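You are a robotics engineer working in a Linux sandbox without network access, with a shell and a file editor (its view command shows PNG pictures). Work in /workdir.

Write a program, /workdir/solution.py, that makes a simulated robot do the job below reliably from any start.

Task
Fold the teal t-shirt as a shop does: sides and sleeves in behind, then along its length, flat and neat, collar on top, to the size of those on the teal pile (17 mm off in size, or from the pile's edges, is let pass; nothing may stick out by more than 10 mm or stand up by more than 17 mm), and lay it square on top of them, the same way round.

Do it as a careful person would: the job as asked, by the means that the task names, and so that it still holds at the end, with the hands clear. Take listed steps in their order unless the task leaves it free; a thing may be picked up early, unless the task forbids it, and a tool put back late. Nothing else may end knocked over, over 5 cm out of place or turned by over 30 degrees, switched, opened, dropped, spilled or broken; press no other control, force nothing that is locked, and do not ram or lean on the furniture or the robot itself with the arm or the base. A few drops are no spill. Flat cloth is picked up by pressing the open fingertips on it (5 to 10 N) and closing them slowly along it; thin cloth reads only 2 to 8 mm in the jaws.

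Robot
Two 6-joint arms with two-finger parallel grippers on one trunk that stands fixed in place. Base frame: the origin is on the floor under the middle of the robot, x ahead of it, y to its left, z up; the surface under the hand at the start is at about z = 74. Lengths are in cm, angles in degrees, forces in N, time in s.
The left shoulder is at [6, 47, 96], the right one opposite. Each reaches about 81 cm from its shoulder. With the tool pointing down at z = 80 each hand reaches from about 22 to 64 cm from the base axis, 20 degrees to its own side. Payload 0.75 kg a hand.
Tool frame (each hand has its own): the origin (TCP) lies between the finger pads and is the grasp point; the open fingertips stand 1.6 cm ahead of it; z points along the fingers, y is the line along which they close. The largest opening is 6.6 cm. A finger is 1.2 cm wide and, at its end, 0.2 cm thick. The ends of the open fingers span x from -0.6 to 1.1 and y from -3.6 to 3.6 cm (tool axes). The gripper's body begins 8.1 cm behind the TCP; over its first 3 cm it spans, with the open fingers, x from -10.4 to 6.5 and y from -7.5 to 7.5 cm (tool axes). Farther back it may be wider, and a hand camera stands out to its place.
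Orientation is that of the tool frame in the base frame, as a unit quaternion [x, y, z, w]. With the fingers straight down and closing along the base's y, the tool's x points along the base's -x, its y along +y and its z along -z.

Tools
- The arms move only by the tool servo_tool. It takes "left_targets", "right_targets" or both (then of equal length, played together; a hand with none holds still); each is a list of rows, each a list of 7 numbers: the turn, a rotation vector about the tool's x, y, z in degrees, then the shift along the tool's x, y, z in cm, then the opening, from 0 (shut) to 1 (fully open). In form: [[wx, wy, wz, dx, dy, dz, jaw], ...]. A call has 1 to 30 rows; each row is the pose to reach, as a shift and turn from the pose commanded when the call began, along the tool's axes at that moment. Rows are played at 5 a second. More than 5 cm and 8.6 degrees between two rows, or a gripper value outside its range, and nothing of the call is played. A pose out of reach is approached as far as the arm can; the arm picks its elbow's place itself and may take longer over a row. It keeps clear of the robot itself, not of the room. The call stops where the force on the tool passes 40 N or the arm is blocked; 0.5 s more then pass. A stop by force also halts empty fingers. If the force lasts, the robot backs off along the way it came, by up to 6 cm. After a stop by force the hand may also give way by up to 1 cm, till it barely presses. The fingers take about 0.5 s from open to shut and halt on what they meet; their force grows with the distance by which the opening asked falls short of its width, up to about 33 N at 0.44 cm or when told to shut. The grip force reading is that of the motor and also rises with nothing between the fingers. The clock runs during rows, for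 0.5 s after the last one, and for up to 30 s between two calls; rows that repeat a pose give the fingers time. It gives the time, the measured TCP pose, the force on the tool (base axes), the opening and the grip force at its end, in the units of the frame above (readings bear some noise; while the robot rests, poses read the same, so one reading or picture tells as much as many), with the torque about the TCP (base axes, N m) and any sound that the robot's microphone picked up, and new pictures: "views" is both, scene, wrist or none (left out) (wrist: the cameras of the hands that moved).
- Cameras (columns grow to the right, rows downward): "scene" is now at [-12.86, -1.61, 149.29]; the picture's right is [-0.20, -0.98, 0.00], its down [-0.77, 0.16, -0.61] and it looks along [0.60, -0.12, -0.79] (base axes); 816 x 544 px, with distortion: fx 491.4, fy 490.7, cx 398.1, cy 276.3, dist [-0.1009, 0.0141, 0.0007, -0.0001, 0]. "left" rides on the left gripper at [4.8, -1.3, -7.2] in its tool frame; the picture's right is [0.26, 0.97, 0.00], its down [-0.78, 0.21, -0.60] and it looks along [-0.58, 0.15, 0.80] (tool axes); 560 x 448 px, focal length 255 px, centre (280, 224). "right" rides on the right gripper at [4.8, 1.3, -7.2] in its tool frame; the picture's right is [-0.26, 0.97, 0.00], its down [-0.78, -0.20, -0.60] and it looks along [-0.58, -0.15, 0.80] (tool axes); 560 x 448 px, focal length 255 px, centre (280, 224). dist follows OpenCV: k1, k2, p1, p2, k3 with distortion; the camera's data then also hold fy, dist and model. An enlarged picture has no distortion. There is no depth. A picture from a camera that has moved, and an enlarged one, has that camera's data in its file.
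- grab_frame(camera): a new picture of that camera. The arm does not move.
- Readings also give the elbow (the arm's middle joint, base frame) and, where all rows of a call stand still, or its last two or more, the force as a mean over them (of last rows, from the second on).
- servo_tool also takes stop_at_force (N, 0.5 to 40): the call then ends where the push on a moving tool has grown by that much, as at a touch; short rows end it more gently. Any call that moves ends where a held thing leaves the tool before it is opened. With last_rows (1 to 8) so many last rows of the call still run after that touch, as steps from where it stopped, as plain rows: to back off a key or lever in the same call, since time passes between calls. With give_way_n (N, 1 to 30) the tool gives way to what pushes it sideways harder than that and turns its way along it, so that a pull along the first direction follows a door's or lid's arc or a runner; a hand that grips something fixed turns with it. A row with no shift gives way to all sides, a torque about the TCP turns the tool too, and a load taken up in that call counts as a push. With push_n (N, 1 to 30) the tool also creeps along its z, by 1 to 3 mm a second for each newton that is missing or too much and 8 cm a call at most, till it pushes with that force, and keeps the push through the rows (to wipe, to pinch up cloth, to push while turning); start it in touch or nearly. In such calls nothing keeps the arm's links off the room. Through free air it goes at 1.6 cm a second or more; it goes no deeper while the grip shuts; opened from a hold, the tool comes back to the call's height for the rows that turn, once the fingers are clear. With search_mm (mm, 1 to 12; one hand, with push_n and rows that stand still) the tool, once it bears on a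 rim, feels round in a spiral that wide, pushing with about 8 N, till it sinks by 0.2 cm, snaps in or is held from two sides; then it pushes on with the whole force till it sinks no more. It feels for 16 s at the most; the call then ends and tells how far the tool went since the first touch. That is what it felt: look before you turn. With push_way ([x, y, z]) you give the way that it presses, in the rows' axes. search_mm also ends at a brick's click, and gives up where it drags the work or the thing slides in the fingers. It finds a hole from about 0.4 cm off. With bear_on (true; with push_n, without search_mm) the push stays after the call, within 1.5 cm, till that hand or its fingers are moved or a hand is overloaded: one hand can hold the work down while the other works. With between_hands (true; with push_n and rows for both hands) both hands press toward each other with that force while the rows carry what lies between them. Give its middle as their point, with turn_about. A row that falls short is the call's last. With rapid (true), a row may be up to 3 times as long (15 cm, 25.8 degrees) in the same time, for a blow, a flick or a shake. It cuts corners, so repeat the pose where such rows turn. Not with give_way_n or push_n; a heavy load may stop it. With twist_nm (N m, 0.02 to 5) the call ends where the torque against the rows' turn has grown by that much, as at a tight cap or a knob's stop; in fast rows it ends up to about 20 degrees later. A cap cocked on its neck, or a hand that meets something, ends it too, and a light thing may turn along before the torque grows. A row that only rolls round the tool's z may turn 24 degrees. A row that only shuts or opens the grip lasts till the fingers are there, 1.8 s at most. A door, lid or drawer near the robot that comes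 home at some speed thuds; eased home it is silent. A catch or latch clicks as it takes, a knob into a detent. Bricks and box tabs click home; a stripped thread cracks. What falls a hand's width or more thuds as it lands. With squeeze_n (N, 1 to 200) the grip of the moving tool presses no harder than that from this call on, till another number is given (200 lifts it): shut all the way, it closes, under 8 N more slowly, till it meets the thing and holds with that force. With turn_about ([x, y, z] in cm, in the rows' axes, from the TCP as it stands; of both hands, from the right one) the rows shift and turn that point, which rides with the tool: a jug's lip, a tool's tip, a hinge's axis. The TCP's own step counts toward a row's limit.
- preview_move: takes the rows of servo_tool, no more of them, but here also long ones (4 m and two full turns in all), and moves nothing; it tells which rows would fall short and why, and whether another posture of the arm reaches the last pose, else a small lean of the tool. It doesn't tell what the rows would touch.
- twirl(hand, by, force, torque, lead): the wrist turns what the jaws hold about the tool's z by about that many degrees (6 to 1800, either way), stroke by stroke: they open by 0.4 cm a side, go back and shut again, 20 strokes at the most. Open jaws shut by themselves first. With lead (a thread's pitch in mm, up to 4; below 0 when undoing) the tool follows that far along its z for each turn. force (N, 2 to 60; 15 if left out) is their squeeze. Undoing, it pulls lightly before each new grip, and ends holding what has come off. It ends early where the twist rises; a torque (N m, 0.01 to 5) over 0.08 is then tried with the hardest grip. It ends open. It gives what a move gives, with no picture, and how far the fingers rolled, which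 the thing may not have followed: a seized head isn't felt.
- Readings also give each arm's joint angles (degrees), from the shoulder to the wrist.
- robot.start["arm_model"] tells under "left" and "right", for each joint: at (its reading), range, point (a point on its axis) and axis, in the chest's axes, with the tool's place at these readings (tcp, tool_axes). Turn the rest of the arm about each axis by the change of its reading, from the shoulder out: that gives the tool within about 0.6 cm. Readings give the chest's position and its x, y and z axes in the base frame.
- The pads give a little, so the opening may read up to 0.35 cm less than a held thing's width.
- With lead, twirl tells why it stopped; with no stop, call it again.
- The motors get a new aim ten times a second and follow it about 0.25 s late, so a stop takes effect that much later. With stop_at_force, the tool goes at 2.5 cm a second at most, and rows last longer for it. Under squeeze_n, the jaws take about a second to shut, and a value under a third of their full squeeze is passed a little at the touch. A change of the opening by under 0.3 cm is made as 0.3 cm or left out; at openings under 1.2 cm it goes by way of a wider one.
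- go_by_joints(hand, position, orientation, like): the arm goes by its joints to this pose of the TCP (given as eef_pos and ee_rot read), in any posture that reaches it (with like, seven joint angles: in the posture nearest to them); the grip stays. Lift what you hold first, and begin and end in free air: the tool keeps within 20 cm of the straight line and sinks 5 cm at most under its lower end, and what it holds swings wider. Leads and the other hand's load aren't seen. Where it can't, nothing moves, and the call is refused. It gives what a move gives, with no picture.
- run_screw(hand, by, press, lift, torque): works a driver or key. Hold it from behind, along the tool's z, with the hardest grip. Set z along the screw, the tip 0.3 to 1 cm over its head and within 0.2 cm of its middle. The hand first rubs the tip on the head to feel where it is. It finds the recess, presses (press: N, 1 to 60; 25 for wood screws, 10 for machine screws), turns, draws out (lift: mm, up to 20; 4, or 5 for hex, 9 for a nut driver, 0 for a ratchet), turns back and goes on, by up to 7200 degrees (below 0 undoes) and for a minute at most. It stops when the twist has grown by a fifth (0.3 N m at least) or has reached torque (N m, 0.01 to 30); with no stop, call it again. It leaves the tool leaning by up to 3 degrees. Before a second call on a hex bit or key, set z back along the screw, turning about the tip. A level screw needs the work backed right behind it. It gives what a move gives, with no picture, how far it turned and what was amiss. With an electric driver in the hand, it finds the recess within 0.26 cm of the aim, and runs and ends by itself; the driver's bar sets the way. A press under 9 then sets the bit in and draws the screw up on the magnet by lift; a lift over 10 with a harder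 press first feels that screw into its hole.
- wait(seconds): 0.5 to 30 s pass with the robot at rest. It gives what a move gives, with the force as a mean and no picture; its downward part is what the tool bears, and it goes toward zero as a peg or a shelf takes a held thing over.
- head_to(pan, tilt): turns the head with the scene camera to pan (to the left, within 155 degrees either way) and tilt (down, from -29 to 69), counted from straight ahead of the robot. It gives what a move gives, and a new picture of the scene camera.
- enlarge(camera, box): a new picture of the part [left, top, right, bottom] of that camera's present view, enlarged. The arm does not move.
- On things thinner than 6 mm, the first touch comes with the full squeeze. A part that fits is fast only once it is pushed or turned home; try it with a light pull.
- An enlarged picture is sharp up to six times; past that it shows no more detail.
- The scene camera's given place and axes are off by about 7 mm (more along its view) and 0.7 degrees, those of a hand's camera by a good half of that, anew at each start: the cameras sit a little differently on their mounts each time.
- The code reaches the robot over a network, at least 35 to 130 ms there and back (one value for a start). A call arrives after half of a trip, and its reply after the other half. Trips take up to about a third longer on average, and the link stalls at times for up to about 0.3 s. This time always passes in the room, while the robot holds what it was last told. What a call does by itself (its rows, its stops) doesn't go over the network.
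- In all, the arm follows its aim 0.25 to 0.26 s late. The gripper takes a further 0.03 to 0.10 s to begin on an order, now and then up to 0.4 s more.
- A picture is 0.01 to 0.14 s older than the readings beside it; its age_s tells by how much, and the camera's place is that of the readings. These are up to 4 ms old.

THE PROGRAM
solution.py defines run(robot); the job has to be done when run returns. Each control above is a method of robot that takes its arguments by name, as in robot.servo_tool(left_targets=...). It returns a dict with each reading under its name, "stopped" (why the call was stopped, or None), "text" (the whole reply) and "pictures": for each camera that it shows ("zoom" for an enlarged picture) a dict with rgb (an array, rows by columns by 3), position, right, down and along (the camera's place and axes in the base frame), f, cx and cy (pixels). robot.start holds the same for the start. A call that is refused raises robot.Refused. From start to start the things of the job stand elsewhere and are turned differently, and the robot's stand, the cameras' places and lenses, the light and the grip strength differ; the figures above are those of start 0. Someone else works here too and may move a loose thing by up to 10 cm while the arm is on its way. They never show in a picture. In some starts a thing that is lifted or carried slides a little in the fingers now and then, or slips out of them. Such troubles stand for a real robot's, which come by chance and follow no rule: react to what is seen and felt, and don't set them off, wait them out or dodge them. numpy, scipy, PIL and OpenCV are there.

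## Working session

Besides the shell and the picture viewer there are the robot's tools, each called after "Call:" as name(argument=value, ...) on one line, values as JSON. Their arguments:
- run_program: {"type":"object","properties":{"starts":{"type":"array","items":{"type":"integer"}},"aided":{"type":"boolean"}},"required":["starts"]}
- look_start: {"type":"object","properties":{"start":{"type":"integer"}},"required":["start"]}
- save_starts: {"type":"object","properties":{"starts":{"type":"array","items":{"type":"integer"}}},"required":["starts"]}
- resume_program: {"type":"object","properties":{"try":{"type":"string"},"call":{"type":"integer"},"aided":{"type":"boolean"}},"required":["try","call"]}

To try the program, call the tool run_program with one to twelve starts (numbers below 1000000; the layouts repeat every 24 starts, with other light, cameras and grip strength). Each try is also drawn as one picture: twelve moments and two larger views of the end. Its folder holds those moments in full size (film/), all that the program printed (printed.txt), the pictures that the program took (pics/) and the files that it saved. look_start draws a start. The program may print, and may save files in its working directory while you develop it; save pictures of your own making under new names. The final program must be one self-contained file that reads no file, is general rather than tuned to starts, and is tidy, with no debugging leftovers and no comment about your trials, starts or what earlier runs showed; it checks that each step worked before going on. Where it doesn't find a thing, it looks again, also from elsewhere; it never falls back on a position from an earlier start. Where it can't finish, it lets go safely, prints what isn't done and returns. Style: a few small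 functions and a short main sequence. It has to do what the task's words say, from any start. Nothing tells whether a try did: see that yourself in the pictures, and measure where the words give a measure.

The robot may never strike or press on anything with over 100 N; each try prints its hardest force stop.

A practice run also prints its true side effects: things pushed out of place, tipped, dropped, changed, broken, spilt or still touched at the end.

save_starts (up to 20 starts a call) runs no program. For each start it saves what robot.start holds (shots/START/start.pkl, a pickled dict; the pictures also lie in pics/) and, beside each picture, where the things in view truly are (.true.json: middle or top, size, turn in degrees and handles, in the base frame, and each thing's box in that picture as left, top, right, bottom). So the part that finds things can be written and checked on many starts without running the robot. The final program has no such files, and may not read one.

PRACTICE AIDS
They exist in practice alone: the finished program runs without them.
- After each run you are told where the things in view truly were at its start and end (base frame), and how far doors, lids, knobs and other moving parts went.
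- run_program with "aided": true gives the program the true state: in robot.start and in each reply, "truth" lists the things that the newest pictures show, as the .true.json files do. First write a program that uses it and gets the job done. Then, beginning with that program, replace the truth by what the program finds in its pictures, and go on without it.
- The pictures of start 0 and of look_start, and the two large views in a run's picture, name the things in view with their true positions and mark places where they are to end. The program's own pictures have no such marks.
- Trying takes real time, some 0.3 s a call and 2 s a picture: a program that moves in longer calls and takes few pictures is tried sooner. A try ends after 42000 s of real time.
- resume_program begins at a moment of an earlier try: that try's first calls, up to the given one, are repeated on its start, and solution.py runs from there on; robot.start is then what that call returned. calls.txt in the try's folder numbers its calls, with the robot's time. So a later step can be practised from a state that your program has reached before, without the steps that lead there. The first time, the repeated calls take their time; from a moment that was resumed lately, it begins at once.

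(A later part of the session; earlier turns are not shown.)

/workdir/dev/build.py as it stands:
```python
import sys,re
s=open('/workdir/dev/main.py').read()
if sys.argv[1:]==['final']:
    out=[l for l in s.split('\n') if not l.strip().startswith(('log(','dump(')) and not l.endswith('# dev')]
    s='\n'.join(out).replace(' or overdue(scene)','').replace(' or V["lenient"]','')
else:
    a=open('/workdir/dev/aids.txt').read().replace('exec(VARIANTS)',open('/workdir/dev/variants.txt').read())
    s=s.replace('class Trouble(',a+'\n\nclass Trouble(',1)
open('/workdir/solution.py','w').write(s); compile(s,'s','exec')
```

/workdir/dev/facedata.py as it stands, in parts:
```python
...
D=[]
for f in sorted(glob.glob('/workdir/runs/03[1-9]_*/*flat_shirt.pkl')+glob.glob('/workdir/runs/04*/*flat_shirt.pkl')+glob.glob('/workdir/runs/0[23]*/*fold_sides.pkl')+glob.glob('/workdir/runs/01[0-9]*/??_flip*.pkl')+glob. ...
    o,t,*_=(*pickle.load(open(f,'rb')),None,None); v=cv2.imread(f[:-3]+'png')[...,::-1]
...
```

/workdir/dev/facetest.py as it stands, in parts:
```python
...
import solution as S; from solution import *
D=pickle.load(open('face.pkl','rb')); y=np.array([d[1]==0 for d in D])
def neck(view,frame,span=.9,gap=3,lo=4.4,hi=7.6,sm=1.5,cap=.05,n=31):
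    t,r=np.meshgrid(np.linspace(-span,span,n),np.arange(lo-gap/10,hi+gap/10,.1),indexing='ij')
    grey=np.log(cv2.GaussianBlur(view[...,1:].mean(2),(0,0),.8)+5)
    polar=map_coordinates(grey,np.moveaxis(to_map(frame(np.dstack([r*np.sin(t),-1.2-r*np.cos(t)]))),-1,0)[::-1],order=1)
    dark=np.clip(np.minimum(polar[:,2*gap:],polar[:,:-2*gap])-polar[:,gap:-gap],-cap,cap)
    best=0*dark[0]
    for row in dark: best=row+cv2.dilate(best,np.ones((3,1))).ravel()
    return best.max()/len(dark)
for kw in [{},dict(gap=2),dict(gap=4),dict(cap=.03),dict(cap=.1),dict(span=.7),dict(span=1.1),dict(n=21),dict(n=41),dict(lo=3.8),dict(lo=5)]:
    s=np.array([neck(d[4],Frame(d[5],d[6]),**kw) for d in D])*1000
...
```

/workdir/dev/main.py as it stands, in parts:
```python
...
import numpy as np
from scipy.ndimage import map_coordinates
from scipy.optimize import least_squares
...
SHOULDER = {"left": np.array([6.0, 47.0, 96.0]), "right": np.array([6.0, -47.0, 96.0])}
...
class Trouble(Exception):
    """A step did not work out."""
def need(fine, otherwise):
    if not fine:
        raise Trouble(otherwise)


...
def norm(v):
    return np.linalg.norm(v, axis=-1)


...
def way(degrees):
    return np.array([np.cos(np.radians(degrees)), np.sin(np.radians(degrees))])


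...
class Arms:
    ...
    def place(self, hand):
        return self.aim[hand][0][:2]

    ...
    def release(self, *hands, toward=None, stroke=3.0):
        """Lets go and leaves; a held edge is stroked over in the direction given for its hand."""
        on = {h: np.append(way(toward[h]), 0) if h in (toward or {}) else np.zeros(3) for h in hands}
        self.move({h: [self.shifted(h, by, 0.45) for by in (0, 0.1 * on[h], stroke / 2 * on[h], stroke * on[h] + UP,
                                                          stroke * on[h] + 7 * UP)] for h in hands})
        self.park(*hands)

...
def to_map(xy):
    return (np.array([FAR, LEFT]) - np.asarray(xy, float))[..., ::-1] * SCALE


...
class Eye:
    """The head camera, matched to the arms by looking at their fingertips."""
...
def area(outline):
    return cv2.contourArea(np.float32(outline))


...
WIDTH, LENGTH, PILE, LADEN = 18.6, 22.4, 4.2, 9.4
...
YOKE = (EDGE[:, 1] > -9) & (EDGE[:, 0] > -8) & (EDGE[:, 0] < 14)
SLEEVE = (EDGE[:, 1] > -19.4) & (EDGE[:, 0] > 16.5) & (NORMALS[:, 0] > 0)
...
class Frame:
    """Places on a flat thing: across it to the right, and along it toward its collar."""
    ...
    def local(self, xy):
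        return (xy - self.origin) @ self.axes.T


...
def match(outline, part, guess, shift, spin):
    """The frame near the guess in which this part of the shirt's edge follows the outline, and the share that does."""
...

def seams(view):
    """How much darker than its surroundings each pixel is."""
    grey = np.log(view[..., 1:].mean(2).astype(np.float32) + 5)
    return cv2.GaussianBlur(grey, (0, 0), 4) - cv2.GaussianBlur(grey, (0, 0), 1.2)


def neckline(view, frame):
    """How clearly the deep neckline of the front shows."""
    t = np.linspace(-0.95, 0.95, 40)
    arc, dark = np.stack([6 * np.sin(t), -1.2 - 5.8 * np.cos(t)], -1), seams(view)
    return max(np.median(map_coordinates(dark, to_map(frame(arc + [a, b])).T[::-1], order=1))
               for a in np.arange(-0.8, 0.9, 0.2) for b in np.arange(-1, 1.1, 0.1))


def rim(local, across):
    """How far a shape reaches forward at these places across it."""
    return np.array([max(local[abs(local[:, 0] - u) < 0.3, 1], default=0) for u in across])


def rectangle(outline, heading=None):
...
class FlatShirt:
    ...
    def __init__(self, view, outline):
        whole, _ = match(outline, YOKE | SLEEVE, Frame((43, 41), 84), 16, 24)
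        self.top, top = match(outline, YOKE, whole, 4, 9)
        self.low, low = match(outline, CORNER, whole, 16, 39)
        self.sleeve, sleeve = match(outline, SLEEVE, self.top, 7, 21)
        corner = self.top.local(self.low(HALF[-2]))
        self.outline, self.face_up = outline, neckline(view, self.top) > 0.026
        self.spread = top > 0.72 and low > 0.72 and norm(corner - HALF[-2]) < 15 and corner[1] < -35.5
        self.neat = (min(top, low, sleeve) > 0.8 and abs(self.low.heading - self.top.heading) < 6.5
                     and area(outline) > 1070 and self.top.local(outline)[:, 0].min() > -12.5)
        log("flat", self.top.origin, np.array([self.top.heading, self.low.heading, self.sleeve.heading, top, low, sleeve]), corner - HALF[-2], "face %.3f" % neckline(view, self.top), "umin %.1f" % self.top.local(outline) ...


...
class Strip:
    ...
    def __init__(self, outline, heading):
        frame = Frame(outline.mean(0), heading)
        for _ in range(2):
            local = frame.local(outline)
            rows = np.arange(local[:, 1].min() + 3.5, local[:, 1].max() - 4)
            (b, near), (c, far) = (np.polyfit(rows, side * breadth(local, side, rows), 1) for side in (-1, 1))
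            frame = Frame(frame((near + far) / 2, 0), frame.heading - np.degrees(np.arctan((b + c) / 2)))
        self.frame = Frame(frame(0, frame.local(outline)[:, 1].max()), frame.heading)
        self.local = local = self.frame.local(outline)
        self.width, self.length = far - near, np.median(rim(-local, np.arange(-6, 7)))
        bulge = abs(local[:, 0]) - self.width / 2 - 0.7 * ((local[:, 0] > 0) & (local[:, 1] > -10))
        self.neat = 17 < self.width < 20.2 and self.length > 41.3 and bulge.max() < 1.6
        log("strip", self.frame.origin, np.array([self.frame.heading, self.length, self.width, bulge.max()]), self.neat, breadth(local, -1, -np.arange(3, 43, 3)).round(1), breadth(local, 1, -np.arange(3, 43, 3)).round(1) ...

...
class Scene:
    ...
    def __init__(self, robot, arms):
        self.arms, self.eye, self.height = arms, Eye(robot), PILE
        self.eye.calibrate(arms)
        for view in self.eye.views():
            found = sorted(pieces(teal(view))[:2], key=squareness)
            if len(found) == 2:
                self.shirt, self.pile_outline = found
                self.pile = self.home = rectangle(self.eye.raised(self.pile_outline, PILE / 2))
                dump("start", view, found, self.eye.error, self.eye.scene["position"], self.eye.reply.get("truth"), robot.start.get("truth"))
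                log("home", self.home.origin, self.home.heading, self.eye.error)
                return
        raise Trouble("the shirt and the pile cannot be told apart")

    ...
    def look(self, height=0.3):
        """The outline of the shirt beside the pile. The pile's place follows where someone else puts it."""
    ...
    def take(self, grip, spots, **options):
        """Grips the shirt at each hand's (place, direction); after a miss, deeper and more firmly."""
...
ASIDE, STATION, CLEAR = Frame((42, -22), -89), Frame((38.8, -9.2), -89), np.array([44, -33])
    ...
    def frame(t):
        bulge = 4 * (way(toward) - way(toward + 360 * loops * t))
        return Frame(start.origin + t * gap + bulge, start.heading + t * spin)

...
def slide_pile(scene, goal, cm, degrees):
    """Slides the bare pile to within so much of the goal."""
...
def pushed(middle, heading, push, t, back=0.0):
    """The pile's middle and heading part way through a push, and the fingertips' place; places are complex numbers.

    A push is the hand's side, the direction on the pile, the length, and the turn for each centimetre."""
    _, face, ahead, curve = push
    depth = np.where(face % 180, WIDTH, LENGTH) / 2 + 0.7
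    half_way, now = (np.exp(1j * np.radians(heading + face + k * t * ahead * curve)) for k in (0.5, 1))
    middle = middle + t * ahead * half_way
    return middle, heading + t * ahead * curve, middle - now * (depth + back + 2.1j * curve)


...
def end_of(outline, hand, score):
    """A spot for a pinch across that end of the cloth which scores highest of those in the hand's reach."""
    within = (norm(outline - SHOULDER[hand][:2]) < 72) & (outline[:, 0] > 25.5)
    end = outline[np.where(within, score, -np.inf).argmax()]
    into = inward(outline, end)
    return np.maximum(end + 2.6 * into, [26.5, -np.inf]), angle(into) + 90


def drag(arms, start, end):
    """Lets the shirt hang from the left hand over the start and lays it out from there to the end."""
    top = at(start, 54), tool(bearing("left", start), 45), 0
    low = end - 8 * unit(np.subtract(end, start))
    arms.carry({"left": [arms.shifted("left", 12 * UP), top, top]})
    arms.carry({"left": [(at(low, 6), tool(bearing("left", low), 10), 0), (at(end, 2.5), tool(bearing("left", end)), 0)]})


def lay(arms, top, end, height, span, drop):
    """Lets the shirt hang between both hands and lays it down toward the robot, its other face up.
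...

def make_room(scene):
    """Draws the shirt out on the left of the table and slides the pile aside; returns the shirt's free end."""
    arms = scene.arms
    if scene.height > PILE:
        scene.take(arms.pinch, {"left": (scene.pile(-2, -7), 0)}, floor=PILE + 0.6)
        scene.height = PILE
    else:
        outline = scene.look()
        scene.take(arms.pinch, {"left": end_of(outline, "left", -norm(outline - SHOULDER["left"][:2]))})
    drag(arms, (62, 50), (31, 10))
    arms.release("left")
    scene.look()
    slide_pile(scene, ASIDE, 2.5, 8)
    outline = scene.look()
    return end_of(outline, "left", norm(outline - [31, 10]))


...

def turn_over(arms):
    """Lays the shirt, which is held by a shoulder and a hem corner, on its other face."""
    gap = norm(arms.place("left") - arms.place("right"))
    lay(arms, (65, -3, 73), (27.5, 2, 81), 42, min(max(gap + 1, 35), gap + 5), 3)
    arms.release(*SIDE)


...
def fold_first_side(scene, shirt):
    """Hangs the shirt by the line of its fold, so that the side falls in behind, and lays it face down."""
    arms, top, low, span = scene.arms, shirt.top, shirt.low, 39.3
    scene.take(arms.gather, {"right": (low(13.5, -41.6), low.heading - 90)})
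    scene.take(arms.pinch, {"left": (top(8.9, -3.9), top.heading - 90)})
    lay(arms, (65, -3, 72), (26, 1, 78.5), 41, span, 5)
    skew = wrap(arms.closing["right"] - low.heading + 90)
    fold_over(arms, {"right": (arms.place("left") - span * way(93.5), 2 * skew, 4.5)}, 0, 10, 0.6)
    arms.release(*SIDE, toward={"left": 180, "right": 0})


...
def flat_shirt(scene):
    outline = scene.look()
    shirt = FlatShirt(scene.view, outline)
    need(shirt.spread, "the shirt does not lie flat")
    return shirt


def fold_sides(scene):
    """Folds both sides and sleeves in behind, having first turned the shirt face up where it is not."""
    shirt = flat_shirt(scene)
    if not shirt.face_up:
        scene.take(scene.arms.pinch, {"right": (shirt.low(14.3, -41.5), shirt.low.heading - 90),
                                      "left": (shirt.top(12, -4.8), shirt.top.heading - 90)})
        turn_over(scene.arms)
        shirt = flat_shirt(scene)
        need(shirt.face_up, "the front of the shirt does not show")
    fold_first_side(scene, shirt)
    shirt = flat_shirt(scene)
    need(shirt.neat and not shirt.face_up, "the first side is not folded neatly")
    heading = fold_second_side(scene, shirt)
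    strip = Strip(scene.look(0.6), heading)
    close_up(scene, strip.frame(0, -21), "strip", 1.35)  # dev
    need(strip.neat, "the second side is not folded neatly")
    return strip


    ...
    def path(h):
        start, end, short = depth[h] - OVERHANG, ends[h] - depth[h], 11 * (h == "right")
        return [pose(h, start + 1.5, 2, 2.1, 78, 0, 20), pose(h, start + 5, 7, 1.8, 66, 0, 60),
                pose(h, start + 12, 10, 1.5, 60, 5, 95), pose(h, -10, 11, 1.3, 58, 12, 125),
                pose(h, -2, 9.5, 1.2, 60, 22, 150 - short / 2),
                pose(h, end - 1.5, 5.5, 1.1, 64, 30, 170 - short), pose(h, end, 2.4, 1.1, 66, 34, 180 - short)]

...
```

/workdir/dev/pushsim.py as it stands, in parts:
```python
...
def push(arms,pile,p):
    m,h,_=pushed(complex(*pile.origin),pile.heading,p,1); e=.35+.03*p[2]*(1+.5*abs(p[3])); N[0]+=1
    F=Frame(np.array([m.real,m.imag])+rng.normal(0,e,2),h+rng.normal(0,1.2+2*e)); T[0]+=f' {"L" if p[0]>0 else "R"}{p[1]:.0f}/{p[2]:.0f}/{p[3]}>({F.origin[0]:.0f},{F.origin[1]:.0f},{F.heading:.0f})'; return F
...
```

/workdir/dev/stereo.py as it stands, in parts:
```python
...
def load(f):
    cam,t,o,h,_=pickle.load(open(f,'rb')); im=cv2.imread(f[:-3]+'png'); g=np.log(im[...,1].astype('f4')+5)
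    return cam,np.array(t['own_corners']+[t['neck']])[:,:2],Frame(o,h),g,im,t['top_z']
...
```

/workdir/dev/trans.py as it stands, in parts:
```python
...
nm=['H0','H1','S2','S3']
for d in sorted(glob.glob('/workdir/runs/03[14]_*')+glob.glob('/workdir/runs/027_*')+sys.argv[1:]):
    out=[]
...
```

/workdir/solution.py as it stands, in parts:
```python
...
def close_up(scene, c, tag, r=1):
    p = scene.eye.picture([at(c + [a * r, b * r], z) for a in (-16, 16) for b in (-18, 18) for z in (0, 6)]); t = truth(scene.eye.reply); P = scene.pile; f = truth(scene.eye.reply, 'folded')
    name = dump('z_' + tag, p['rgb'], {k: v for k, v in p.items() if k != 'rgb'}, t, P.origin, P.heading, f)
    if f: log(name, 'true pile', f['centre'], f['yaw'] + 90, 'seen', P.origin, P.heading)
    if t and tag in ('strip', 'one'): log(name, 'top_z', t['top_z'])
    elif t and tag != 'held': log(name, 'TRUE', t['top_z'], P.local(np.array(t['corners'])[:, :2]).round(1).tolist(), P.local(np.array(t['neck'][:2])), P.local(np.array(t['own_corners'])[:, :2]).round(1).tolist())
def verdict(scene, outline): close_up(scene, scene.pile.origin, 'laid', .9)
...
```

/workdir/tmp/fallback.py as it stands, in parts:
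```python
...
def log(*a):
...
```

View /workdir/tmp/a.jpg

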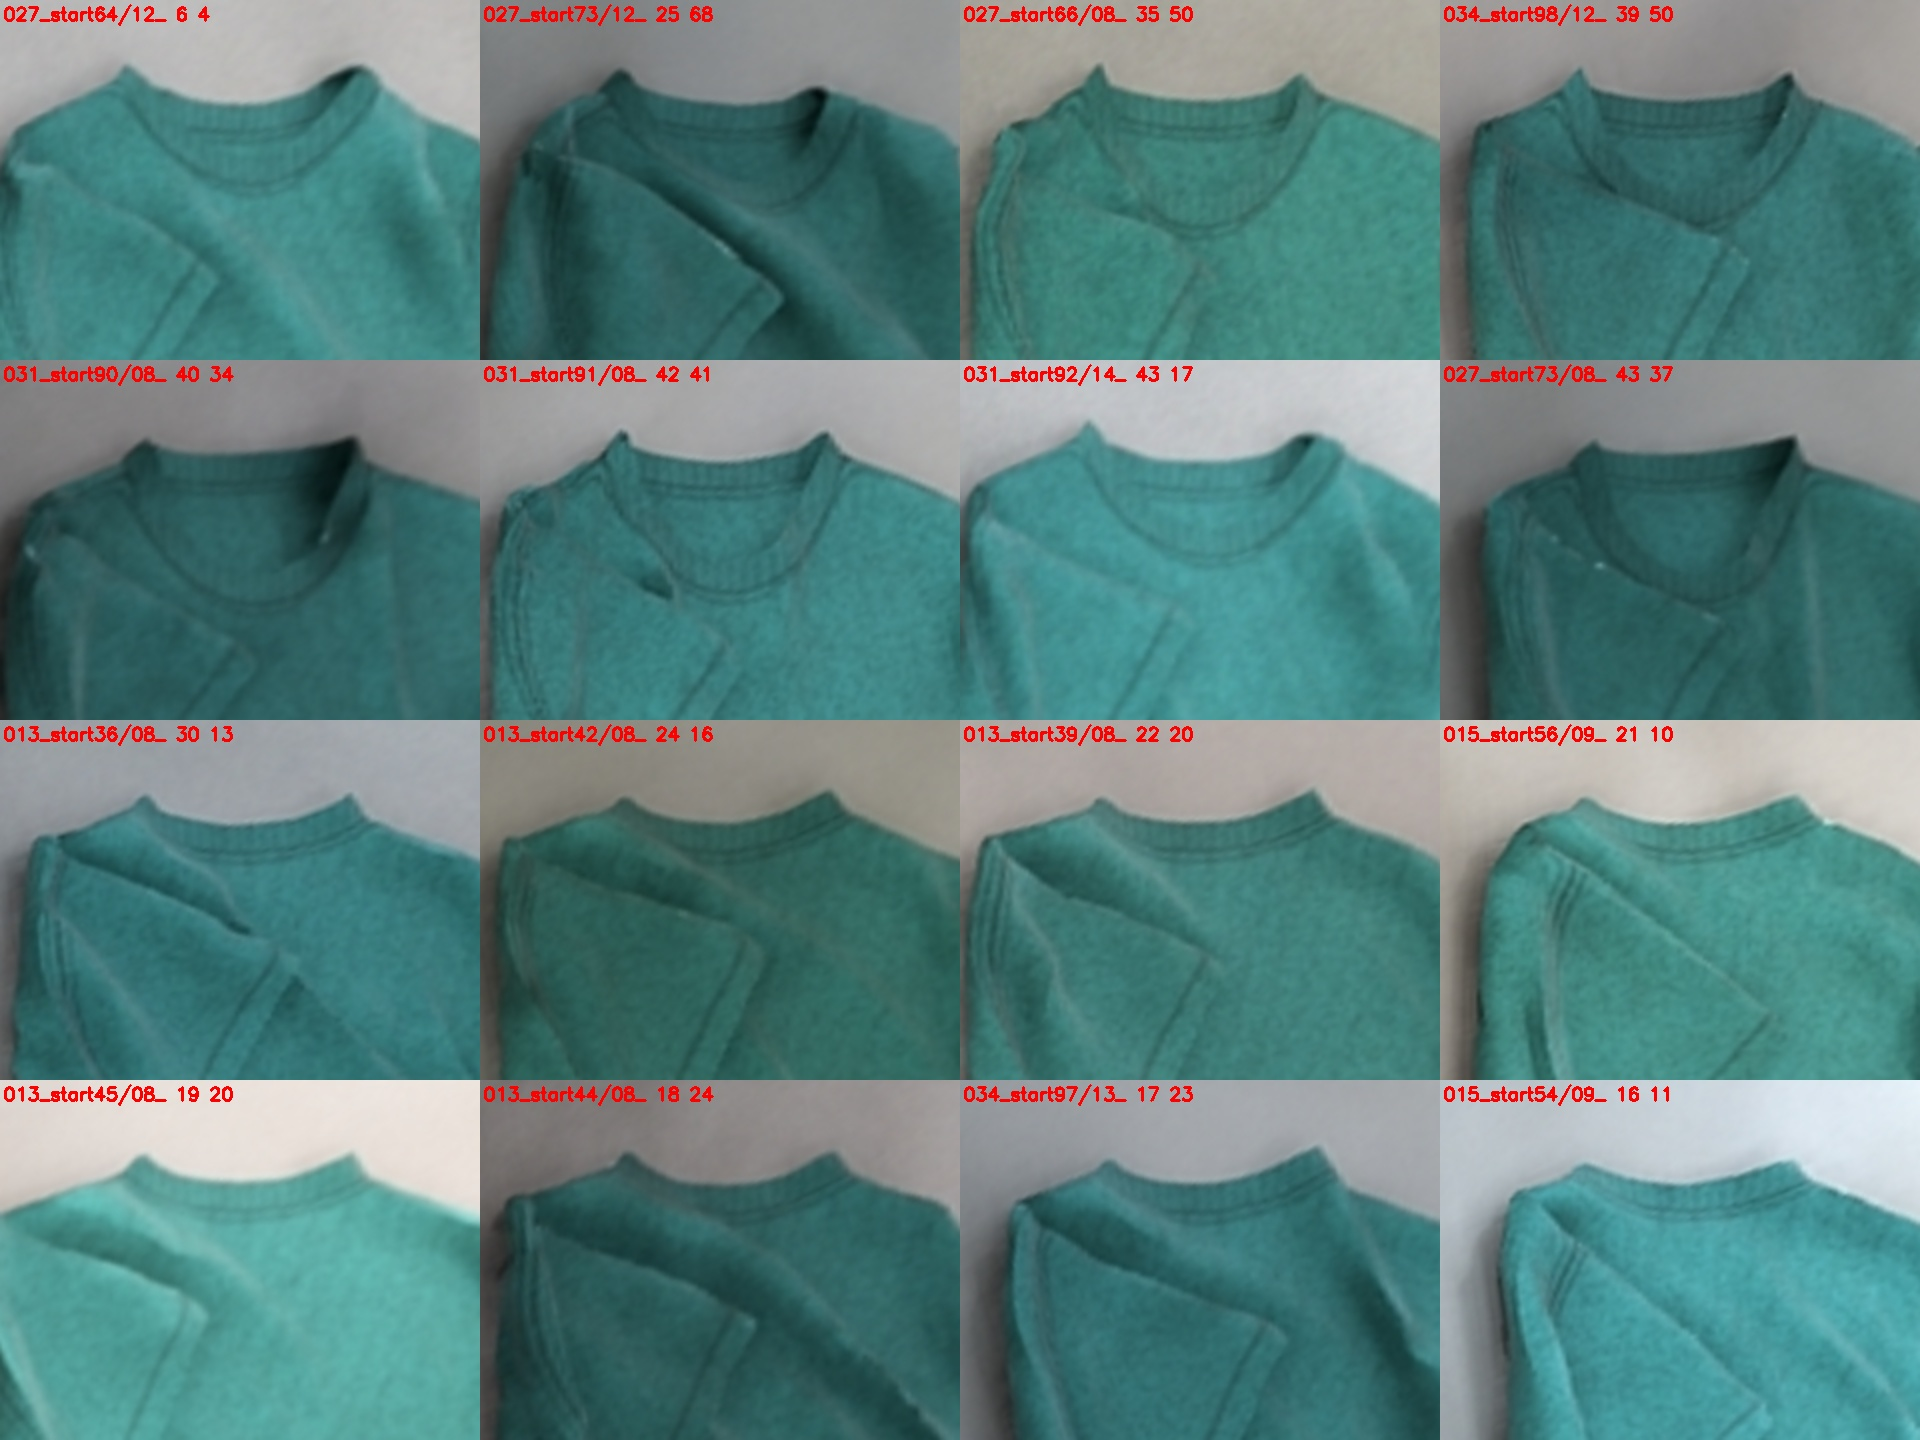

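```bash
cd /workdir && python3 - <<'E'
s=open('dev/facetest.py').read()
s=s.replace("np.linspace(-span,span,n)","np.linspace(a,span,n)").replace("span=.9,","a=-.4,span=1.0,").replace("lo=4.4","lo=3.7").replace("n=31","n=27")
s=s[:s.index("for kw in")]+'''
for kw in [{},dict(gap=2),dict(a=-.2),dict(a=0),dict(a=-.9,n=35),dict(a=-1,n=35,gap=2),dict(cap=.03),dict(cap=.1),dict(span=.8),dict(span=1.15),dict(n=21),dict(n=35),dict(gap=2,n=35),dict(gap=2,n=35,cap=.03),dict(gap=2,n=35,cap=.1),dict(lo=3.4)]:
    s=np.array([neck(d[4],Frame(d[5],d[6]),**kw) for d in D])*1000
    print(kw,np.sort(s[y])[:6].round(1),np.median(s[y]).round(1),'|',np.sort(s[~y])[-5:].round(1),np.median(s[~y]).round(1))
'''
open('dev/facetest.py','w').write(s)
E
python3 dev/facetest.py
```

```text
{} [24.2 35.3 41.1 41.8 42.1 43. ] 47.5 | [17.5 18.5 19.9 22.7 23.5] 10.3
{'gap': 2} [16.7 28.4 28.4 29.9 30.5 31.3] 40.0 | [10.4 11.6 13.5 14.4 14.9] 5.4
{'a': -0.2} [20.7 34.4 42.1 42.2 42.3 43.3] 48.2 | [16.9 17.1 17.2 20.3 26.1] 11.0
{'a': 0} [30.9 37.  42.3 42.8 43.4 44.8] 48.6 | [16.8 17.7 21.3 22.7 23.3] 11.5
{'a': -0.9, 'n': 35} [26.7 37.7 39.9 42.3 43.  43.9] 48.0 | [22.6 23.3 24.1 25.1 30.8] 13.7
{'a': -1, 'n': 35, 'gap': 2} [19.  28.7 28.9 30.4 30.9 31.3] 40.6 | [14.2 14.9 15.6 16.4 19.1] 6.9
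{'cap': 0.03} [15.8 23.8 27.5 28.4 28.4 28.5] 29.8 | [14.  14.1 15.9 18.1 18.6] 9.2
{'cap': 0.1} [38.6 45.  48.7 50.1 55.2 55.4] 69.8 | [20.2 20.5 22.7 27.8 33.5] 10.3
{'span': 0.8} [21.2 39.8 40.2 41.4 42.2 42.4] 47.2 | [19.9 21.6 23.3 25.  30.5] 12.1
{'span': 1.15} [24.7 38.2 40.5 41.  42.2 42.3] 47.6 | [17.1 18.7 19.2 19.6 20.1] 9.5
{'n': 21} [20.1 34.3 35.9 35.9 41.  41.2] 47.6 | [15.6 16.1 17.5 18.3 20.1] 8.1
{'n': 35} [26.2 37.1 40.7 41.2 42.2 43.6] 47.6 | [20.7 21.7 22.2 22.5 29.1] 12.5
{'gap': 2, 'n': 35} [20.9 28.7 28.7 29.2 31.  32.2] 40.5 | [12.6 12.7 13.9 14.8 21.1] 6.9
{'gap': 2, 'n': 35, 'cap': 0.03} [15.1 23.4 26.1 26.2 26.4 26.5] 29.3 | [11.5 11.6 11.9 12.7 17.4] 6.8
{'gap': 2, 'n': 35, 'cap': 0.1} [22.5 28.7 28.7 29.2 31.6 32.3] 43.2 | [13.  13.9 14.3 17.1 24.8] 6.9
{'lo': 3.4} [24.2 35.3 41.1 41.8 42.1 43. ] 47.5 | [17.5 18.5 19.9 22.7 23.5] 10.4
```

```bash
cd /workdir && sed -n '/^def fold_sides/,/^# ---/p' dev/main_031.py; for s in 84 85 86 87 88 89 90 91 92 93 94 95; do echo "=== $s"; grep "TROUBLE\|diag\|\] flat\|\] strip\|MISS" runs/031_start$s/log.txt | cut -c1-150; done
```

```text
def fold_sides(scene):
    """Folds both sides in behind, turning the shirt over where it lies the wrong way up or untidily."""
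    folded = False
    for _ in range(6):
        outline = scene.look()
        shirt = FlatShirt(scene.view, outline)
        need(shirt.spread, "the shirt does not lie flat")
        if shirt.face_up:
            fold_first_side(scene, shirt)
        elif folded and shirt.neat:
            heading = fold_second_side(scene, shirt)
            strip = Strip(scene.look(0.6), heading)
            close_up(scene, strip.frame(0, -21), "strip", 1.35)  # dev
            need(strip.neat or V["lenient"], "the sides are not folded neatly")
            return strip
        else:
            scene.take(scene.arms.pinch, {"right": (shirt.low(14.3, -41.5), shirt.low.heading - 90),
                                          "left": (shirt.top(12, -4.8), shirt.top.heading - 90)})
            turn_over(scene.arms)
        folded = shirt.face_up
    raise Trouble("the sides do not fold")


# ----------------------------------------------------------- onto the pile
=== 84
[2279|119] diag [50.85 35.88] 38.187304939473805 1.0
[3051|141] flat [43.65 40.72] [82.57 82.46 78.83  1.    0.97  0.97] [-1.85  0.43] face 0.045 umin -12.8 True False
[3982|174] flat [40.71 42.31] [88.86 88.23 86.57  1.    0.97  0.97] [-1.13 -0.1 ] face 0.005 umin -10.3 True True
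[4475|194] strip [38.49 42.32] [91.01 43.29 18.64  0.69] True [7.7 8.5 8.8 9.1 9.2 9.6 9.7 9.8 9.7 9.7 9.4 9.2 8.9 8.4] [8.9 9.  9.1 9.2 9.1 9.3 9.3 9
[4645|206] strip [37.9  50.87] [90.34 43.5  18.6   0.71] True [7.9 8.6 8.8 9.1 9.2 9.5 9.6 9.7 9.8 9.6 9.5 9.3 9.1 8.5] [8.7 8.9 9.1 9.1 9.1 9.3 9.2 9
=== 85
[2329|115] diag [49.83 37.74] 39.45825390814291 1.0
[3237|136] flat [44.12 40.54] [85.82 68.47 83.19  0.98  1.    1.  ] [-8.13  0.76] face 0.052 umin -16.9 True False
[4406|173] flat [42.17 40.7 ] [89.41 88.27 87.15  1.    1.    0.97] [-0.6   0.22] face 0.007 umin -11.1 True True
[4878|193] strip [42.93 39.85] [82.02 42.69 19.76  1.89] False [ 9.1  9.5  9.7 10.1 10.2 10.2 10.2 10.2 10.3 10.1  9.6  9.5  9.2  8.5] [ 9.  10.6 11.6
[5090|207] strip [37.93 50.66] [89.43 42.88 19.63  1.81] False [ 8.9  9.3  9.7 10.  10.  10.1 10.1 10.2 10.2 10.   9.7  9.4  9.2  8.7] [ 8.9 10.4 11.4
=== 86
[2406|125] diag [51.16 37.87] 36.05652838326981 0.9878048780487805
[3506|151] flat [42.01 42.64] [88.84 69.87 83.26  0.98  1.    1.  ] [-8.57  0.33] face 0.036 umin -15.1 True False
[4600|188] flat [41.76 41.65] [85.01 86.02 81.94  1.    1.    0.93] [ 1.06 -0.37] face 0.013 umin -9.5 True True
[5037|209] strip [40.16 41.61] [87.15 44.27 19.37  0.57] True [ 8.6  9.2  9.5  9.7 10.  10.2 10.2 10.2 10.   9.9  9.7  9.3  9.   8.9] [ 8.7 10.2 10.1 
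[5185|222] strip [37.81 51.88] [89.79 44.51 19.48  0.55] True [ 8.6  9.3  9.4  9.7  9.9 10.1 10.3 10.2 10.1  9.9  9.8  9.5  9.3  9.2] [ 8.9 10.1 10.1 
=== 87
[2506|135] diag [49.3  36.57] 37.76522481957041 0.9878048780487805
[3587|161] flat [43.22 41.1 ] [85.64 90.57 79.62  0.98  0.6   1.  ] [-6.07 11.37] face 0.035 umin -13.5 False False
[3587|161] TROUBLE the shirt does not lie flat
[5068|202] diag [48.8  36.99] 34.883448135749575 0.9878048780487805
[5966|227] flat [43.22 40.54] [84.36 61.48 80.    0.98  0.95  0.97] [-11.33   1.45] face 0.050 umin -13.6 True False
[7207|264] flat [40.32 41.68] [87.5  94.37 83.73  0.83  0.97  1.  ] [2.6  2.02] face 0.016 umin -8.8 True True
[7895|287] strip [41.69 41.39] [88.14 42.65 19.56  1.31] True [ 8.7  9.8 10.2 10.3 10.   9.9  9.8 10.  10.1 10.   9.5  9.   8.8  8.2] [ 8.2 10.1 10.5 
[8153|302] strip [38.38 50.32] [89.78 42.67 19.84  1.2 ] True [ 8.5  9.6 10.1 10.2 10.1 10.   9.9 10.1 10.2 10.3 10.1  9.6  9.2  9. ] [ 7.8  9.9 10.3 
=== 88
[2338|120] diag [50.72 36.61] 38.203946230010786 0.9878048780487805
[3176|142] flat [44.06 40.02] [82.14 69.47 78.61  0.98  1.    0.97] [-7.22  0.67] face 0.048 umin -13.6 True False
[4233|174] flat [42.33 41.39] [84.86 86.04 82.88  0.98  1.    1.  ] [1.25 0.1 ] face 0.008 umin -9.7 True True
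[4671|192] strip [40.7  41.21] [86.63 43.27 18.89  0.61] True [ 7.8  8.5  9.   9.4  9.7  9.9 10.1 10.   9.9  9.8  9.6  9.1  8.8  8.1] [9.4 9.3 9.2 9.3
[4865|205] strip [37.81 50.91] [90.06 43.53 18.81  0.49] True [7.9 8.5 9.  9.3 9.6 9.8 9.9 9.9 9.7 9.8 9.6 9.2 9.  8.5] [9.3 9.2 9.1 9.2 9.1 9.3 9.4 9
=== 89
[2699|124] diag [51.98 36.43] 41.08712934669383 1.0
[3528|145] flat [43.84 42.48] [86.41 86.41 77.97  0.98  1.    0.97] [-1.04  0.9 ] face 0.048 umin -15.7 True False
[4447|178] flat [42.43 41.39] [78.59 92.12 77.21  1.    1.    1.  ] [5.88 4.2 ] face 0.008 umin -9.6 True False
[5094|204] flat [45.9  38.74] [78.9  76.33 68.53  0.69  1.    0.88] [-0.8   3.81] face 0.032 umin -13.9 False False
[5094|204] TROUBLE the shirt does not lie flat
=== 90
[2663|125] diag [51.05 36.52] 36.536676095413526 0.9878048780487805
[3668|151] flat [43.98 41.11] [86.13 56.81 81.7   1.    1.    0.97] [-9.71  1.41] face 0.034 umin -15.9 True False
[4678|187] flat [41.11 41.04] [86.06 84.42 83.    0.98  0.88  1.  ] [-0.28 -0.24] face 0.007 umin -9.2 True True
[4789|195] MISS ['right']
[5300|212] strip [38.74 41.36] [91.66 43.59 19.09  0.55] True [ 8.1  8.9  9.3  9.6  9.7  9.7  9.9 10.  10.   9.8  9.5  9.6  9.1  8.6] [ 9.8  9.7  9.5 
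[5454|225] strip [37.49 51.08] [89.9  43.72 19.08  0.59] True [ 8.1  8.9  9.1  9.4  9.6  9.8 10.  10.  10.   9.7  9.5  9.5  9.3  8.5] [ 9.8  9.4  9.3 
[6481|268] MISS ['left']
=== 91
[2317|123] diag [51.35 36.14] 38.38775385682941 0.975609756097561
[3359|149] flat [43.59 40.86] [81.59 80.11 78.19  1.    1.    1.  ] [-1.75 -0.47] face 0.041 umin -13.4 True False
[4453|186] flat [40.74 42.65] [89.21 87.82 86.65  0.98  0.97  1.  ] [ 0.11 -0.76] face 0.008 umin -10.3 True True
[4892|206] strip [40.79 41.79] [86.01 43.13 18.15  1.03] True [7.7 8.4 8.7 9.  9.3 9.5 9.5 9.5 9.5 9.4 9.1 8.7 8.5 8.3] [ 9.3 10.4  9.6  8.2  8.2  8.4
[5074|221] strip [37.71 50.86] [90.9  43.2  18.25  1.17] True [7.5 8.3 8.6 9.  9.3 9.6 9.6 9.5 9.5 9.5 9.3 8.9 8.6 8.4] [ 9.4 10.3  9.4  8.2  8.1  8.4
=== 92
[2642|139] diag [46.54 33.12] 53.721438805722975 0.6707317073170732
[2642|139] TROUBLE the shirt does not open
[4462|184] diag [51.9  35.78] 42.36062944058466 0.975609756097561
[5164|206] flat [44.73 39.62] [72.77 61.01 69.    1.    1.    1.  ] [-4.85 -0.32] face 0.009 umin -11.4 True False
[5737|232] flat [43.92 43.09] [87.85 83.22 84.32  0.98  1.    1.  ] [-3.21 -0.61] face 0.039 umin -15.8 True False
[6846|264] flat [40.68 42.47] [86.46 95.65 86.68  0.98  1.    1.  ] [2.88 2.23] face 0.007 umin -8.4 True False
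[7722|290] flat [45.45 40.14] [82.26 81.06 69.77  0.79  0.97  1.  ] [-3.68  2.04] face 0.017 umin -16.7 True False
[8222|312] flat [45.06 40.99] [ 81.54 112.79  72.44   0.93   0.95   1.  ] [4.18 6.74] face 0.012 umin -11.0 True False
[8677|335] flat [44.08 38.72] [77.83 93.95 63.43  0.76  1.    0.95] [3.87 8.34] face 0.041 umin -10.7 False False
[8677|335] TROUBLE the shirt does not lie flat
=== 93
[2648|141] diag [50.48 37.62] 38.047970215457475 0.9878048780487805
[3614|163] flat [44.34 41.18] [86.17 63.83 79.21  0.98  0.97  1.  ] [-11.66   1.58] face 0.051 umin -16.0 True False
[4659|198] flat [40.74 41.71] [89.01 87.   85.29  0.98  0.97  0.97] [-0.97 -0.75] face 0.006 umin -10.1 True True
[5141|218] strip [41.23 41.26] [86.65 43.32 18.66  1.32] True [ 8.2  8.8  9.3  9.4  9.7  9.8 10.   9.7  9.6  9.6  9.4  8.8  8.4  7.8] [ 9.1 11.3  9.9 
[5333|233] strip [37.5  51.14] [91.74 43.31 18.91  1.16] True [ 8.2  8.8  9.1  9.3  9.6  9.8 10.   9.9  9.7  9.8  9.7  9.3  8.9  8.4] [ 8.8 11.1  9.9 
=== 94
[1742|118] diag [48.6  36.19] 41.75148600154565 1.0
[2778|143] flat [43.92 39.75] [84.4  67.16 81.22  1.    1.    1.  ] [-6.4   0.32] face 0.041 umin -13.7 True False
[3923|181] flat [41.23 41.81] [86.81 97.28 86.61  1.    0.8   1.  ] [1.86 2.55] face 0.009 umin -9.6 True False
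[4695|207] flat [44.   39.79] [84.33 52.65 71.17  0.93  0.7   0.95] [-6.69  2.45] face 0.037 umin -14.1 False False
[4695|207] TROUBLE the shirt does not lie flat
=== 95
[1979|112] diag [38.23 41.82] 53.36524498027858 0.7926829268292683
[2981|134] flat [34.11 40.86] [ 95.42 141.52  85.91   0.71   0.5    0.85] [-13.55  18.13] face 0.002 umin -11.6 False False
[2981|134] TROUBLE the shirt does not lie flat
[4542|169] diag [42.4  37.61] 43.94942719792307 0.5853658536585366
[4542|169] TROUBLE the shirt does not open
```

```bash
cd /workdir && cat > dev/pushres.py <<'E'
import sys,re,glob,numpy as np
np.set_printoptions(suppress=True,precision=1,linewidth=200)
rows=[]
for d in sorted(glob.glob(f'/workdir/runs/{sys.argv[1]}_*')):
    L=[l for l in open(d+'/log.txt') if re.search(r'\] pile .*off \d|expect|true pile|\] home',l)]
    fl=lambda s:np.array(re.findall(r'-?\d+\.?\d*',s),float)
    prev=None; home=None
    for i,l in enumerate(L):
        b=l.split(']',1)[1]
        if 'home' in b: home=fl(b)[:3]
        elif b.startswith(' pile'):
            v=fl(b); t=fl(L[i+1].split('true pile')[1]) if i+1<len(L) and 'true pile' in L[i+1] else None
            if prev is not None:
                (p,push,e)=prev; a=np.radians(p[2]+push[1]+push[2]*push[3]/2); R=np.array([[np.cos(a),np.sin(a)],[-np.sin(a),np.cos(a)]]); sg=np.sign(push[3]) or 1
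                rows.append((*push,*(R@(v[:2]-e[:2])*[1,sg]),(v[2]-e[2])*sg,int(d.split('start')[1])))
            cur=v
            if len(v)<8: print(d[-8:],'end',v[:3]-home,'true',None if t is None else (t[:2]-home[:2],(t[3]-home[2]+180)%360-180))
        elif 'expect' in b: prev=(cur[:3],cur[4:8],fl(b))
rows=np.array(rows); rows=rows[np.lexsort((rows[:,2],abs(rows[:,3]),rows[:,1]%180))]; print('hand face ahead curve | d_ahead d_inward d_turn start'); print(rows)
E
python3 dev/pushres.py 034
```

```text
start100 end [-0.5  0.1  8.1] true None
start102 end [-1.6 -2.9 10.6] true None
start103 end [ -0.2   0.7 -17.6] true None
start104 end [ 0.3  0.8 -6.3] true None
start105 end [ -0.9   0.8 -14.8] true None
start107 end [ 1.5  0.4 -5.6] true None
_start97 end [ 1.5 -1.6  4.5] true None
_start98 end [ 0.8  1.  -6.3] true None
hand face ahead curve | d_ahead d_inward d_turn start
[[ -1.    0.    2.5   0.   -2.    0.1   0.6 102. ]
 [ -1.    0.   22.    0.   -1.5   2.3   6.5 104. ]
 [ -1.    0.    4.    1.1  -1.9   0.3   1.3 102. ]
 [  1.    0.   12.    1.1  -0.8  -0.5  -3.6 102. ]
 [  1.    0.   15.    1.1  -0.9   0.   -3.3 103. ]
 [ -1.  180.   18.    1.1  -0.7  -1.   -2.9 105. ]
 [  1.    0.   18.   -1.1  -1.5   0.7   3.6  98. ]
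 [ -1.    0.    4.    2.2  -3.7  -0.1  -8.5 103. ]
 [ -1.    0.    4.    2.2  -1.8  -0.2  -7.3 103. ]
 [ -1.    0.    4.    2.2  -2.3   0.1  -5.4  98. ]
 [  1.    0.   10.    2.2  -0.5   0.4   2.3 100. ]
 [ -1.    0.   10.    2.2  -0.9  -1.2   1.3 107. ]
 [ -1.  180.   10.    2.2   0.1  -0.4   0.6  97. ]
 [ -1.  180.   12.    2.2   0.9   1.1   3.3 103. ]
 [  1.    0.   12.    2.2  -1.4   0.4   0.1  97. ]
 [ -1.  180.   12.    2.2   0.4   0.8   4.9  98. ]
 [ -1.  180.   12.    2.2   0.7   1.1  -4.5  98. ]
 [ -1.    0.   15.    2.2  -1.2   0.5  -2.5 100. ]
 [  1.    0.   15.    2.2   7.3   1.   16.  104. ]
 [ -1.  180.   15.    2.2   0.9   0.1   1.3 104. ]
 [  1.    0.   15.    2.2  -0.8   0.6  -3.7 107. ]
 [ -1.    0.   18.    2.2  -2.9  -1.8  -6.4 103. ]
 [  1.    0.   18.    2.2  -1.2   0.5  -3.3 105. ]
 [ -1.    0.   18.    2.2  -1.6   0.1  -5.7  98. ]
 [ -1.    0.   22.    2.2  -2.3  -0.3   7.1 102. ]
 [ -1.   90.   12.    0.    0.4   0.2   0.3 100. ]
 [ -1.  270.   18.    0.   -0.8  -0.7  -3.2 105. ]
 [ -1.  270.   18.    0.   -0.3  -0.3  -0.1  97. ]
 [ -1.   90.   10.    1.1   1.   -0.9  -5.3  98. ]
 [  1.  270.   10.    1.1  -1.6  -0.3  -1.8  98. ]
 [ -1.   90.   12.    1.1  -0.6  -0.4   3.3 107. ]
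 [ -1.   90.   15.   -1.1  -0.6  -0.5  -1.7  97. ]
 [ -1.   90.   18.   -1.1  -0.5  -0.1   0.7 105. ]
 [  1.  270.   10.    2.2  -0.8   0.8   0.5 105. ]
 [ -1.  270.   15.    2.2  -0.7   1.9  10.9 100. ]
 [ -1.   90.   15.    2.2  -2.1   0.5   7.8 102. ]
 [ -1.  270.   15.    2.2  -0.6   2.2  11.9 107. ]
 [ -1.  270.   15.    2.7  -2.4   2.5  15.8 105. ]
 [  1.  270.   18.    2.7  -3.3   3.1  18.6  97. ]]
```

```bash
cd /workdir && python3 - <<'E'
s=open('dev/main.py').read()
def rep(a,b,n=1):
    global s
    assert s.count(a)==n,(a,s.count(a)); s=s.replace(a,b)
# face
a=s.index('def seams(view):'); b=s.index('def rim(local')
s=s[:a]+'''def neckline(view, frame):
    """How clearly the seam of the deep neckline, which only the front has, can be followed round the collar."""
    t, r = np.meshgrid(np.linspace(0, 1.15, 23), np.arange(3.4, 7.9, 0.1), indexing="ij")
    pixels = to_map(frame(np.dstack([r * np.sin(t), -1.2 - r * np.cos(t)])))
    grey = map_coordinates(np.log(cv2.GaussianBlur(view[..., 1:].mean(2), (0, 0), 0.8) + 5), pixels.T[::-1], order=1).T
    dark = np.clip(np.minimum(grey[:, 6:], grey[:, :-6]) - grey[:, 3:-3], -0.08, 0.08)
    best = np.zeros_like(dark[0])
    for ray in dark:
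        best = ray + maximum_filter1d(best, 3)
    return best.max() / len(dark)


'''+s[b:]
rep('from scipy.ndimage import map_coordinates','from scipy.ndimage import map_coordinates, maximum_filter1d')
rep('neckline(view, self.top) > 0.026','neckline(view, self.top) > 0.031')
rep('''        self.neat = (min(top, low, sleeve) > 0.8 and abs(self.low.heading - self.top.heading) < 6.5
                     and area(outline) > 1070 and self.top.local(outline)[:, 0].min() > -12.5)''',
'''        self.neat = (min(top, low, sleeve) > 0.8 and abs(self.low.heading - self.top.heading) < 6.5
                     and corner[1] < -41.9 and area(outline) > 1040 and self.top.local(outline)[:, 0].min() > -12.5)''')
# pushes
rep('''    depth = np.where(face % 180, WIDTH, LENGTH) / 2 + 0.7
''','''    depth = np.where(face % 180, WIDTH, LENGTH) / 2 + 0.4 - 0.8 * np.cos(np.radians(face))
    lever = np.where(face % 180, 1.75, 2.15) * curve
''')
rep('(depth + back + 2.1j * curve)','(depth + back + 1j * lever)')
# spreading
a=s.index('def make_room(scene):'); b=s.index('def turn_over(arms):')
s=s[:a]+'''def draw_out(scene, spot, floor=0.0):
    """Pinches the shirt at a spot and draws it out on the left of the table, that spot toward the right."""
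    scene.take(scene.arms.pinch, {"left": spot}, floor=floor)
    drag(scene.arms, (62, 50), (31, 10))
    scene.height = PILE
    scene.arms.release("left")
    return scene.look()


def make_room(scene):
    """Gets the shirt out of the pile's way and slides the pile aside."""
    if scene.height > PILE:
        draw_out(scene, (scene.pile(-2, -7), 0), PILE + 0.6)
    else:
        outline = scene.look()
        draw_out(scene, end_of(outline, "left", -norm(outline - SHOULDER["left"][:2])))
    slide_pile(scene, ASIDE, 2.5, 8)


def take_by_tails(scene):
    """Takes what trails of the shirt, and what trails behind that: mostly a sleeve and the opposite hem corner."""
    arms, outline = scene.arms, scene.look()
    scene.take(arms.pinch, {"left": end_of(outline, "left", norm(outline - [31, 10]))})
    drag(arms, (33, -3), (52, 50))
    outline = scene.look()
    scene.take(arms.pinch, {"right": end_of(outline, "right", norm(outline - [52, 50]))})


def take_by_hem(scene, toward):
    """Draws the shirt out by the hem corner that lies in a direction; takes that corner and the sleeve that trails."""
    outline = scene.look()
    outline = draw_out(scene, end_of(outline, "left", outline @ way(toward)))
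    scene.take(scene.arms.pinch, {"left": end_of(outline, "left", norm(outline - [31, 10])),
                                  "right": end_of(outline, "right", outline @ way(-128))})


def hem_direction(outline):
    """Where a hem corner lies if the shirt was laid down by both sleeves, by hem and sleeve mistaken, or otherwise."""
    far = outline[outline[:, 0] > 52, 1]
    if not np.any(far > 30):
        return -70
    return 35 if np.any(far < 15) else 130


def spread(scene):
    """Stretches the shirt from a sleeve to the opposite hem corner, then lays it flat by its far side."""
    arms = scene.arms
    if scene.height > PILE or scene.pile is scene.home or norm(scene.pile.origin - ASIDE.origin) > 6:
        make_room(scene)
        take_by_tails(scene)
    else:
        take_by_hem(scene, scene.hem)
    scene.hem = -70
    lay(arms, (62, -1, 90), (29, 0, 86), 36, norm(arms.place("left") - arms.place("right")) + 2, 0)
    arms.release("left")
    outline = scene.look()
    yoke, share = match(outline, YOKE | SLEEVE, Frame((50, 37), 41), 11, 12)
    log("diag", yoke.origin, yoke.heading, share, area(outline), hem_direction(outline))
    if share < 0.8 or yoke.heading < 31 or area(outline) < 715:
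        scene.hem = hem_direction(outline)
        raise Trouble("the shirt does not open")
    scene.take(arms.pinch, {"left": (yoke(12, -4.8), yoke.heading - 90)})
    turn_over(arms)


'''+s[b:]
rep('self.arms, self.eye, self.height = arms, Eye(robot), PILE','self.arms, self.eye, self.height, self.hem = arms, Eye(robot), PILE, -70')
rep('lay(arms, (65, -3, 72), (26, 1, 78.5), 41, span, 5)','lay(arms, (64.5, 1.5, 74), (26, -0.5, 78.5), 41, span, 5)')
rep('''    if not shirt.face_up:
        scene.take(scene.arms.pinch, {"right": (shirt.low(14.3, -41.5), shirt.low.heading - 90),
                                      "left": (shirt.top(12, -4.8), shirt.top.heading - 90)})
        turn_over(scene.arms)
        shirt = flat_shirt(scene)
        need(shirt.face_up, "the front of the shirt does not show")
''','''    for _ in range(2):
        if not shirt.face_up:
            scene.take(scene.arms.pinch, {"right": (shirt.low(14.3, -41.5), shirt.low.heading - 90),
                                          "left": (shirt.top(12, -4.8), shirt.top.heading - 90)})
            turn_over(scene.arms)
            shirt = flat_shirt(scene)
    need(shirt.face_up, "the front of the shirt does not show")
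''')
open('dev/main.py','w').write(s)
E
python3 dev/build.py && cat > dev/hemtest.py <<'E'
import sys,glob,pickle,cv2,numpy as np,os,re
os.chdir('/workdir/tmp'); sys.path.insert(0,'/workdir')
import solution as S; from solution import *
S.log=lambda *a:0
D=pickle.load(open('face.pkl','rb')); y=np.array([d[1]==0 for d in D]); s=np.array([neckline(d[4],Frame(d[5],d[6])) for d in D])*1000
print(np.sort(s[y])[:6].round(1),np.median(s[y]).round(1),'|',np.sort(s[~y])[-5:].round(1))
ims=[]
for d in sorted(glob.glob('/workdir/runs/03[1-9]_*')+glob.glob('/workdir/runs/027_*')):
    L=open(d+'/log.txt').read().split('\n')
    for i,l in enumerate(L):
        if '] diag' in l:
            name=[k for k in L[:i] if '] look' in k][-1].split()[2]; o,t,*_=pickle.load(open(f'{d}/{name}.pkl','rb'))
            v=np.array(re.findall(r'-?\d+\.?\d*',l.split('diag')[1]),float)
            if v[3]<.8 or v[2]<31 or area(o)<715:
                k=hem_direction(o); p,_=end_of(o,'left',o@way(k)); c=np.array(t['own_corners'])[:,:2]
                im=cv2.imread(f'{d}/{name}.png'); cv2.circle(im,np.int32(to_map(p)),9,(0,0,255),3)
                for q in c[:2]: cv2.circle(im,np.int32(to_map(q)),6,(0,255,255),-1)
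                im=cv2.resize(im[200:740,60:800],(370,270)); cv2.putText(im,f'{d[-11:]} {name[:2]} {k} {norm(c[:2]-p).min():.0f}',(3,16),0,.5,(0,0,255),1); ims.append(im)
ims+=[ims[0]*0]*(-len(ims)%5); cv2.imwrite('a.jpg',np.vstack([np.hstack(ims[i:i+5]) for i in range(0,len(ims),5)]))
E
python3 dev/hemtest.py
```

```text
[39.  47.2 56.3 56.4 56.6 56.8] 70.2 | [15.1 15.6 19.4 19.9 22.3]
```

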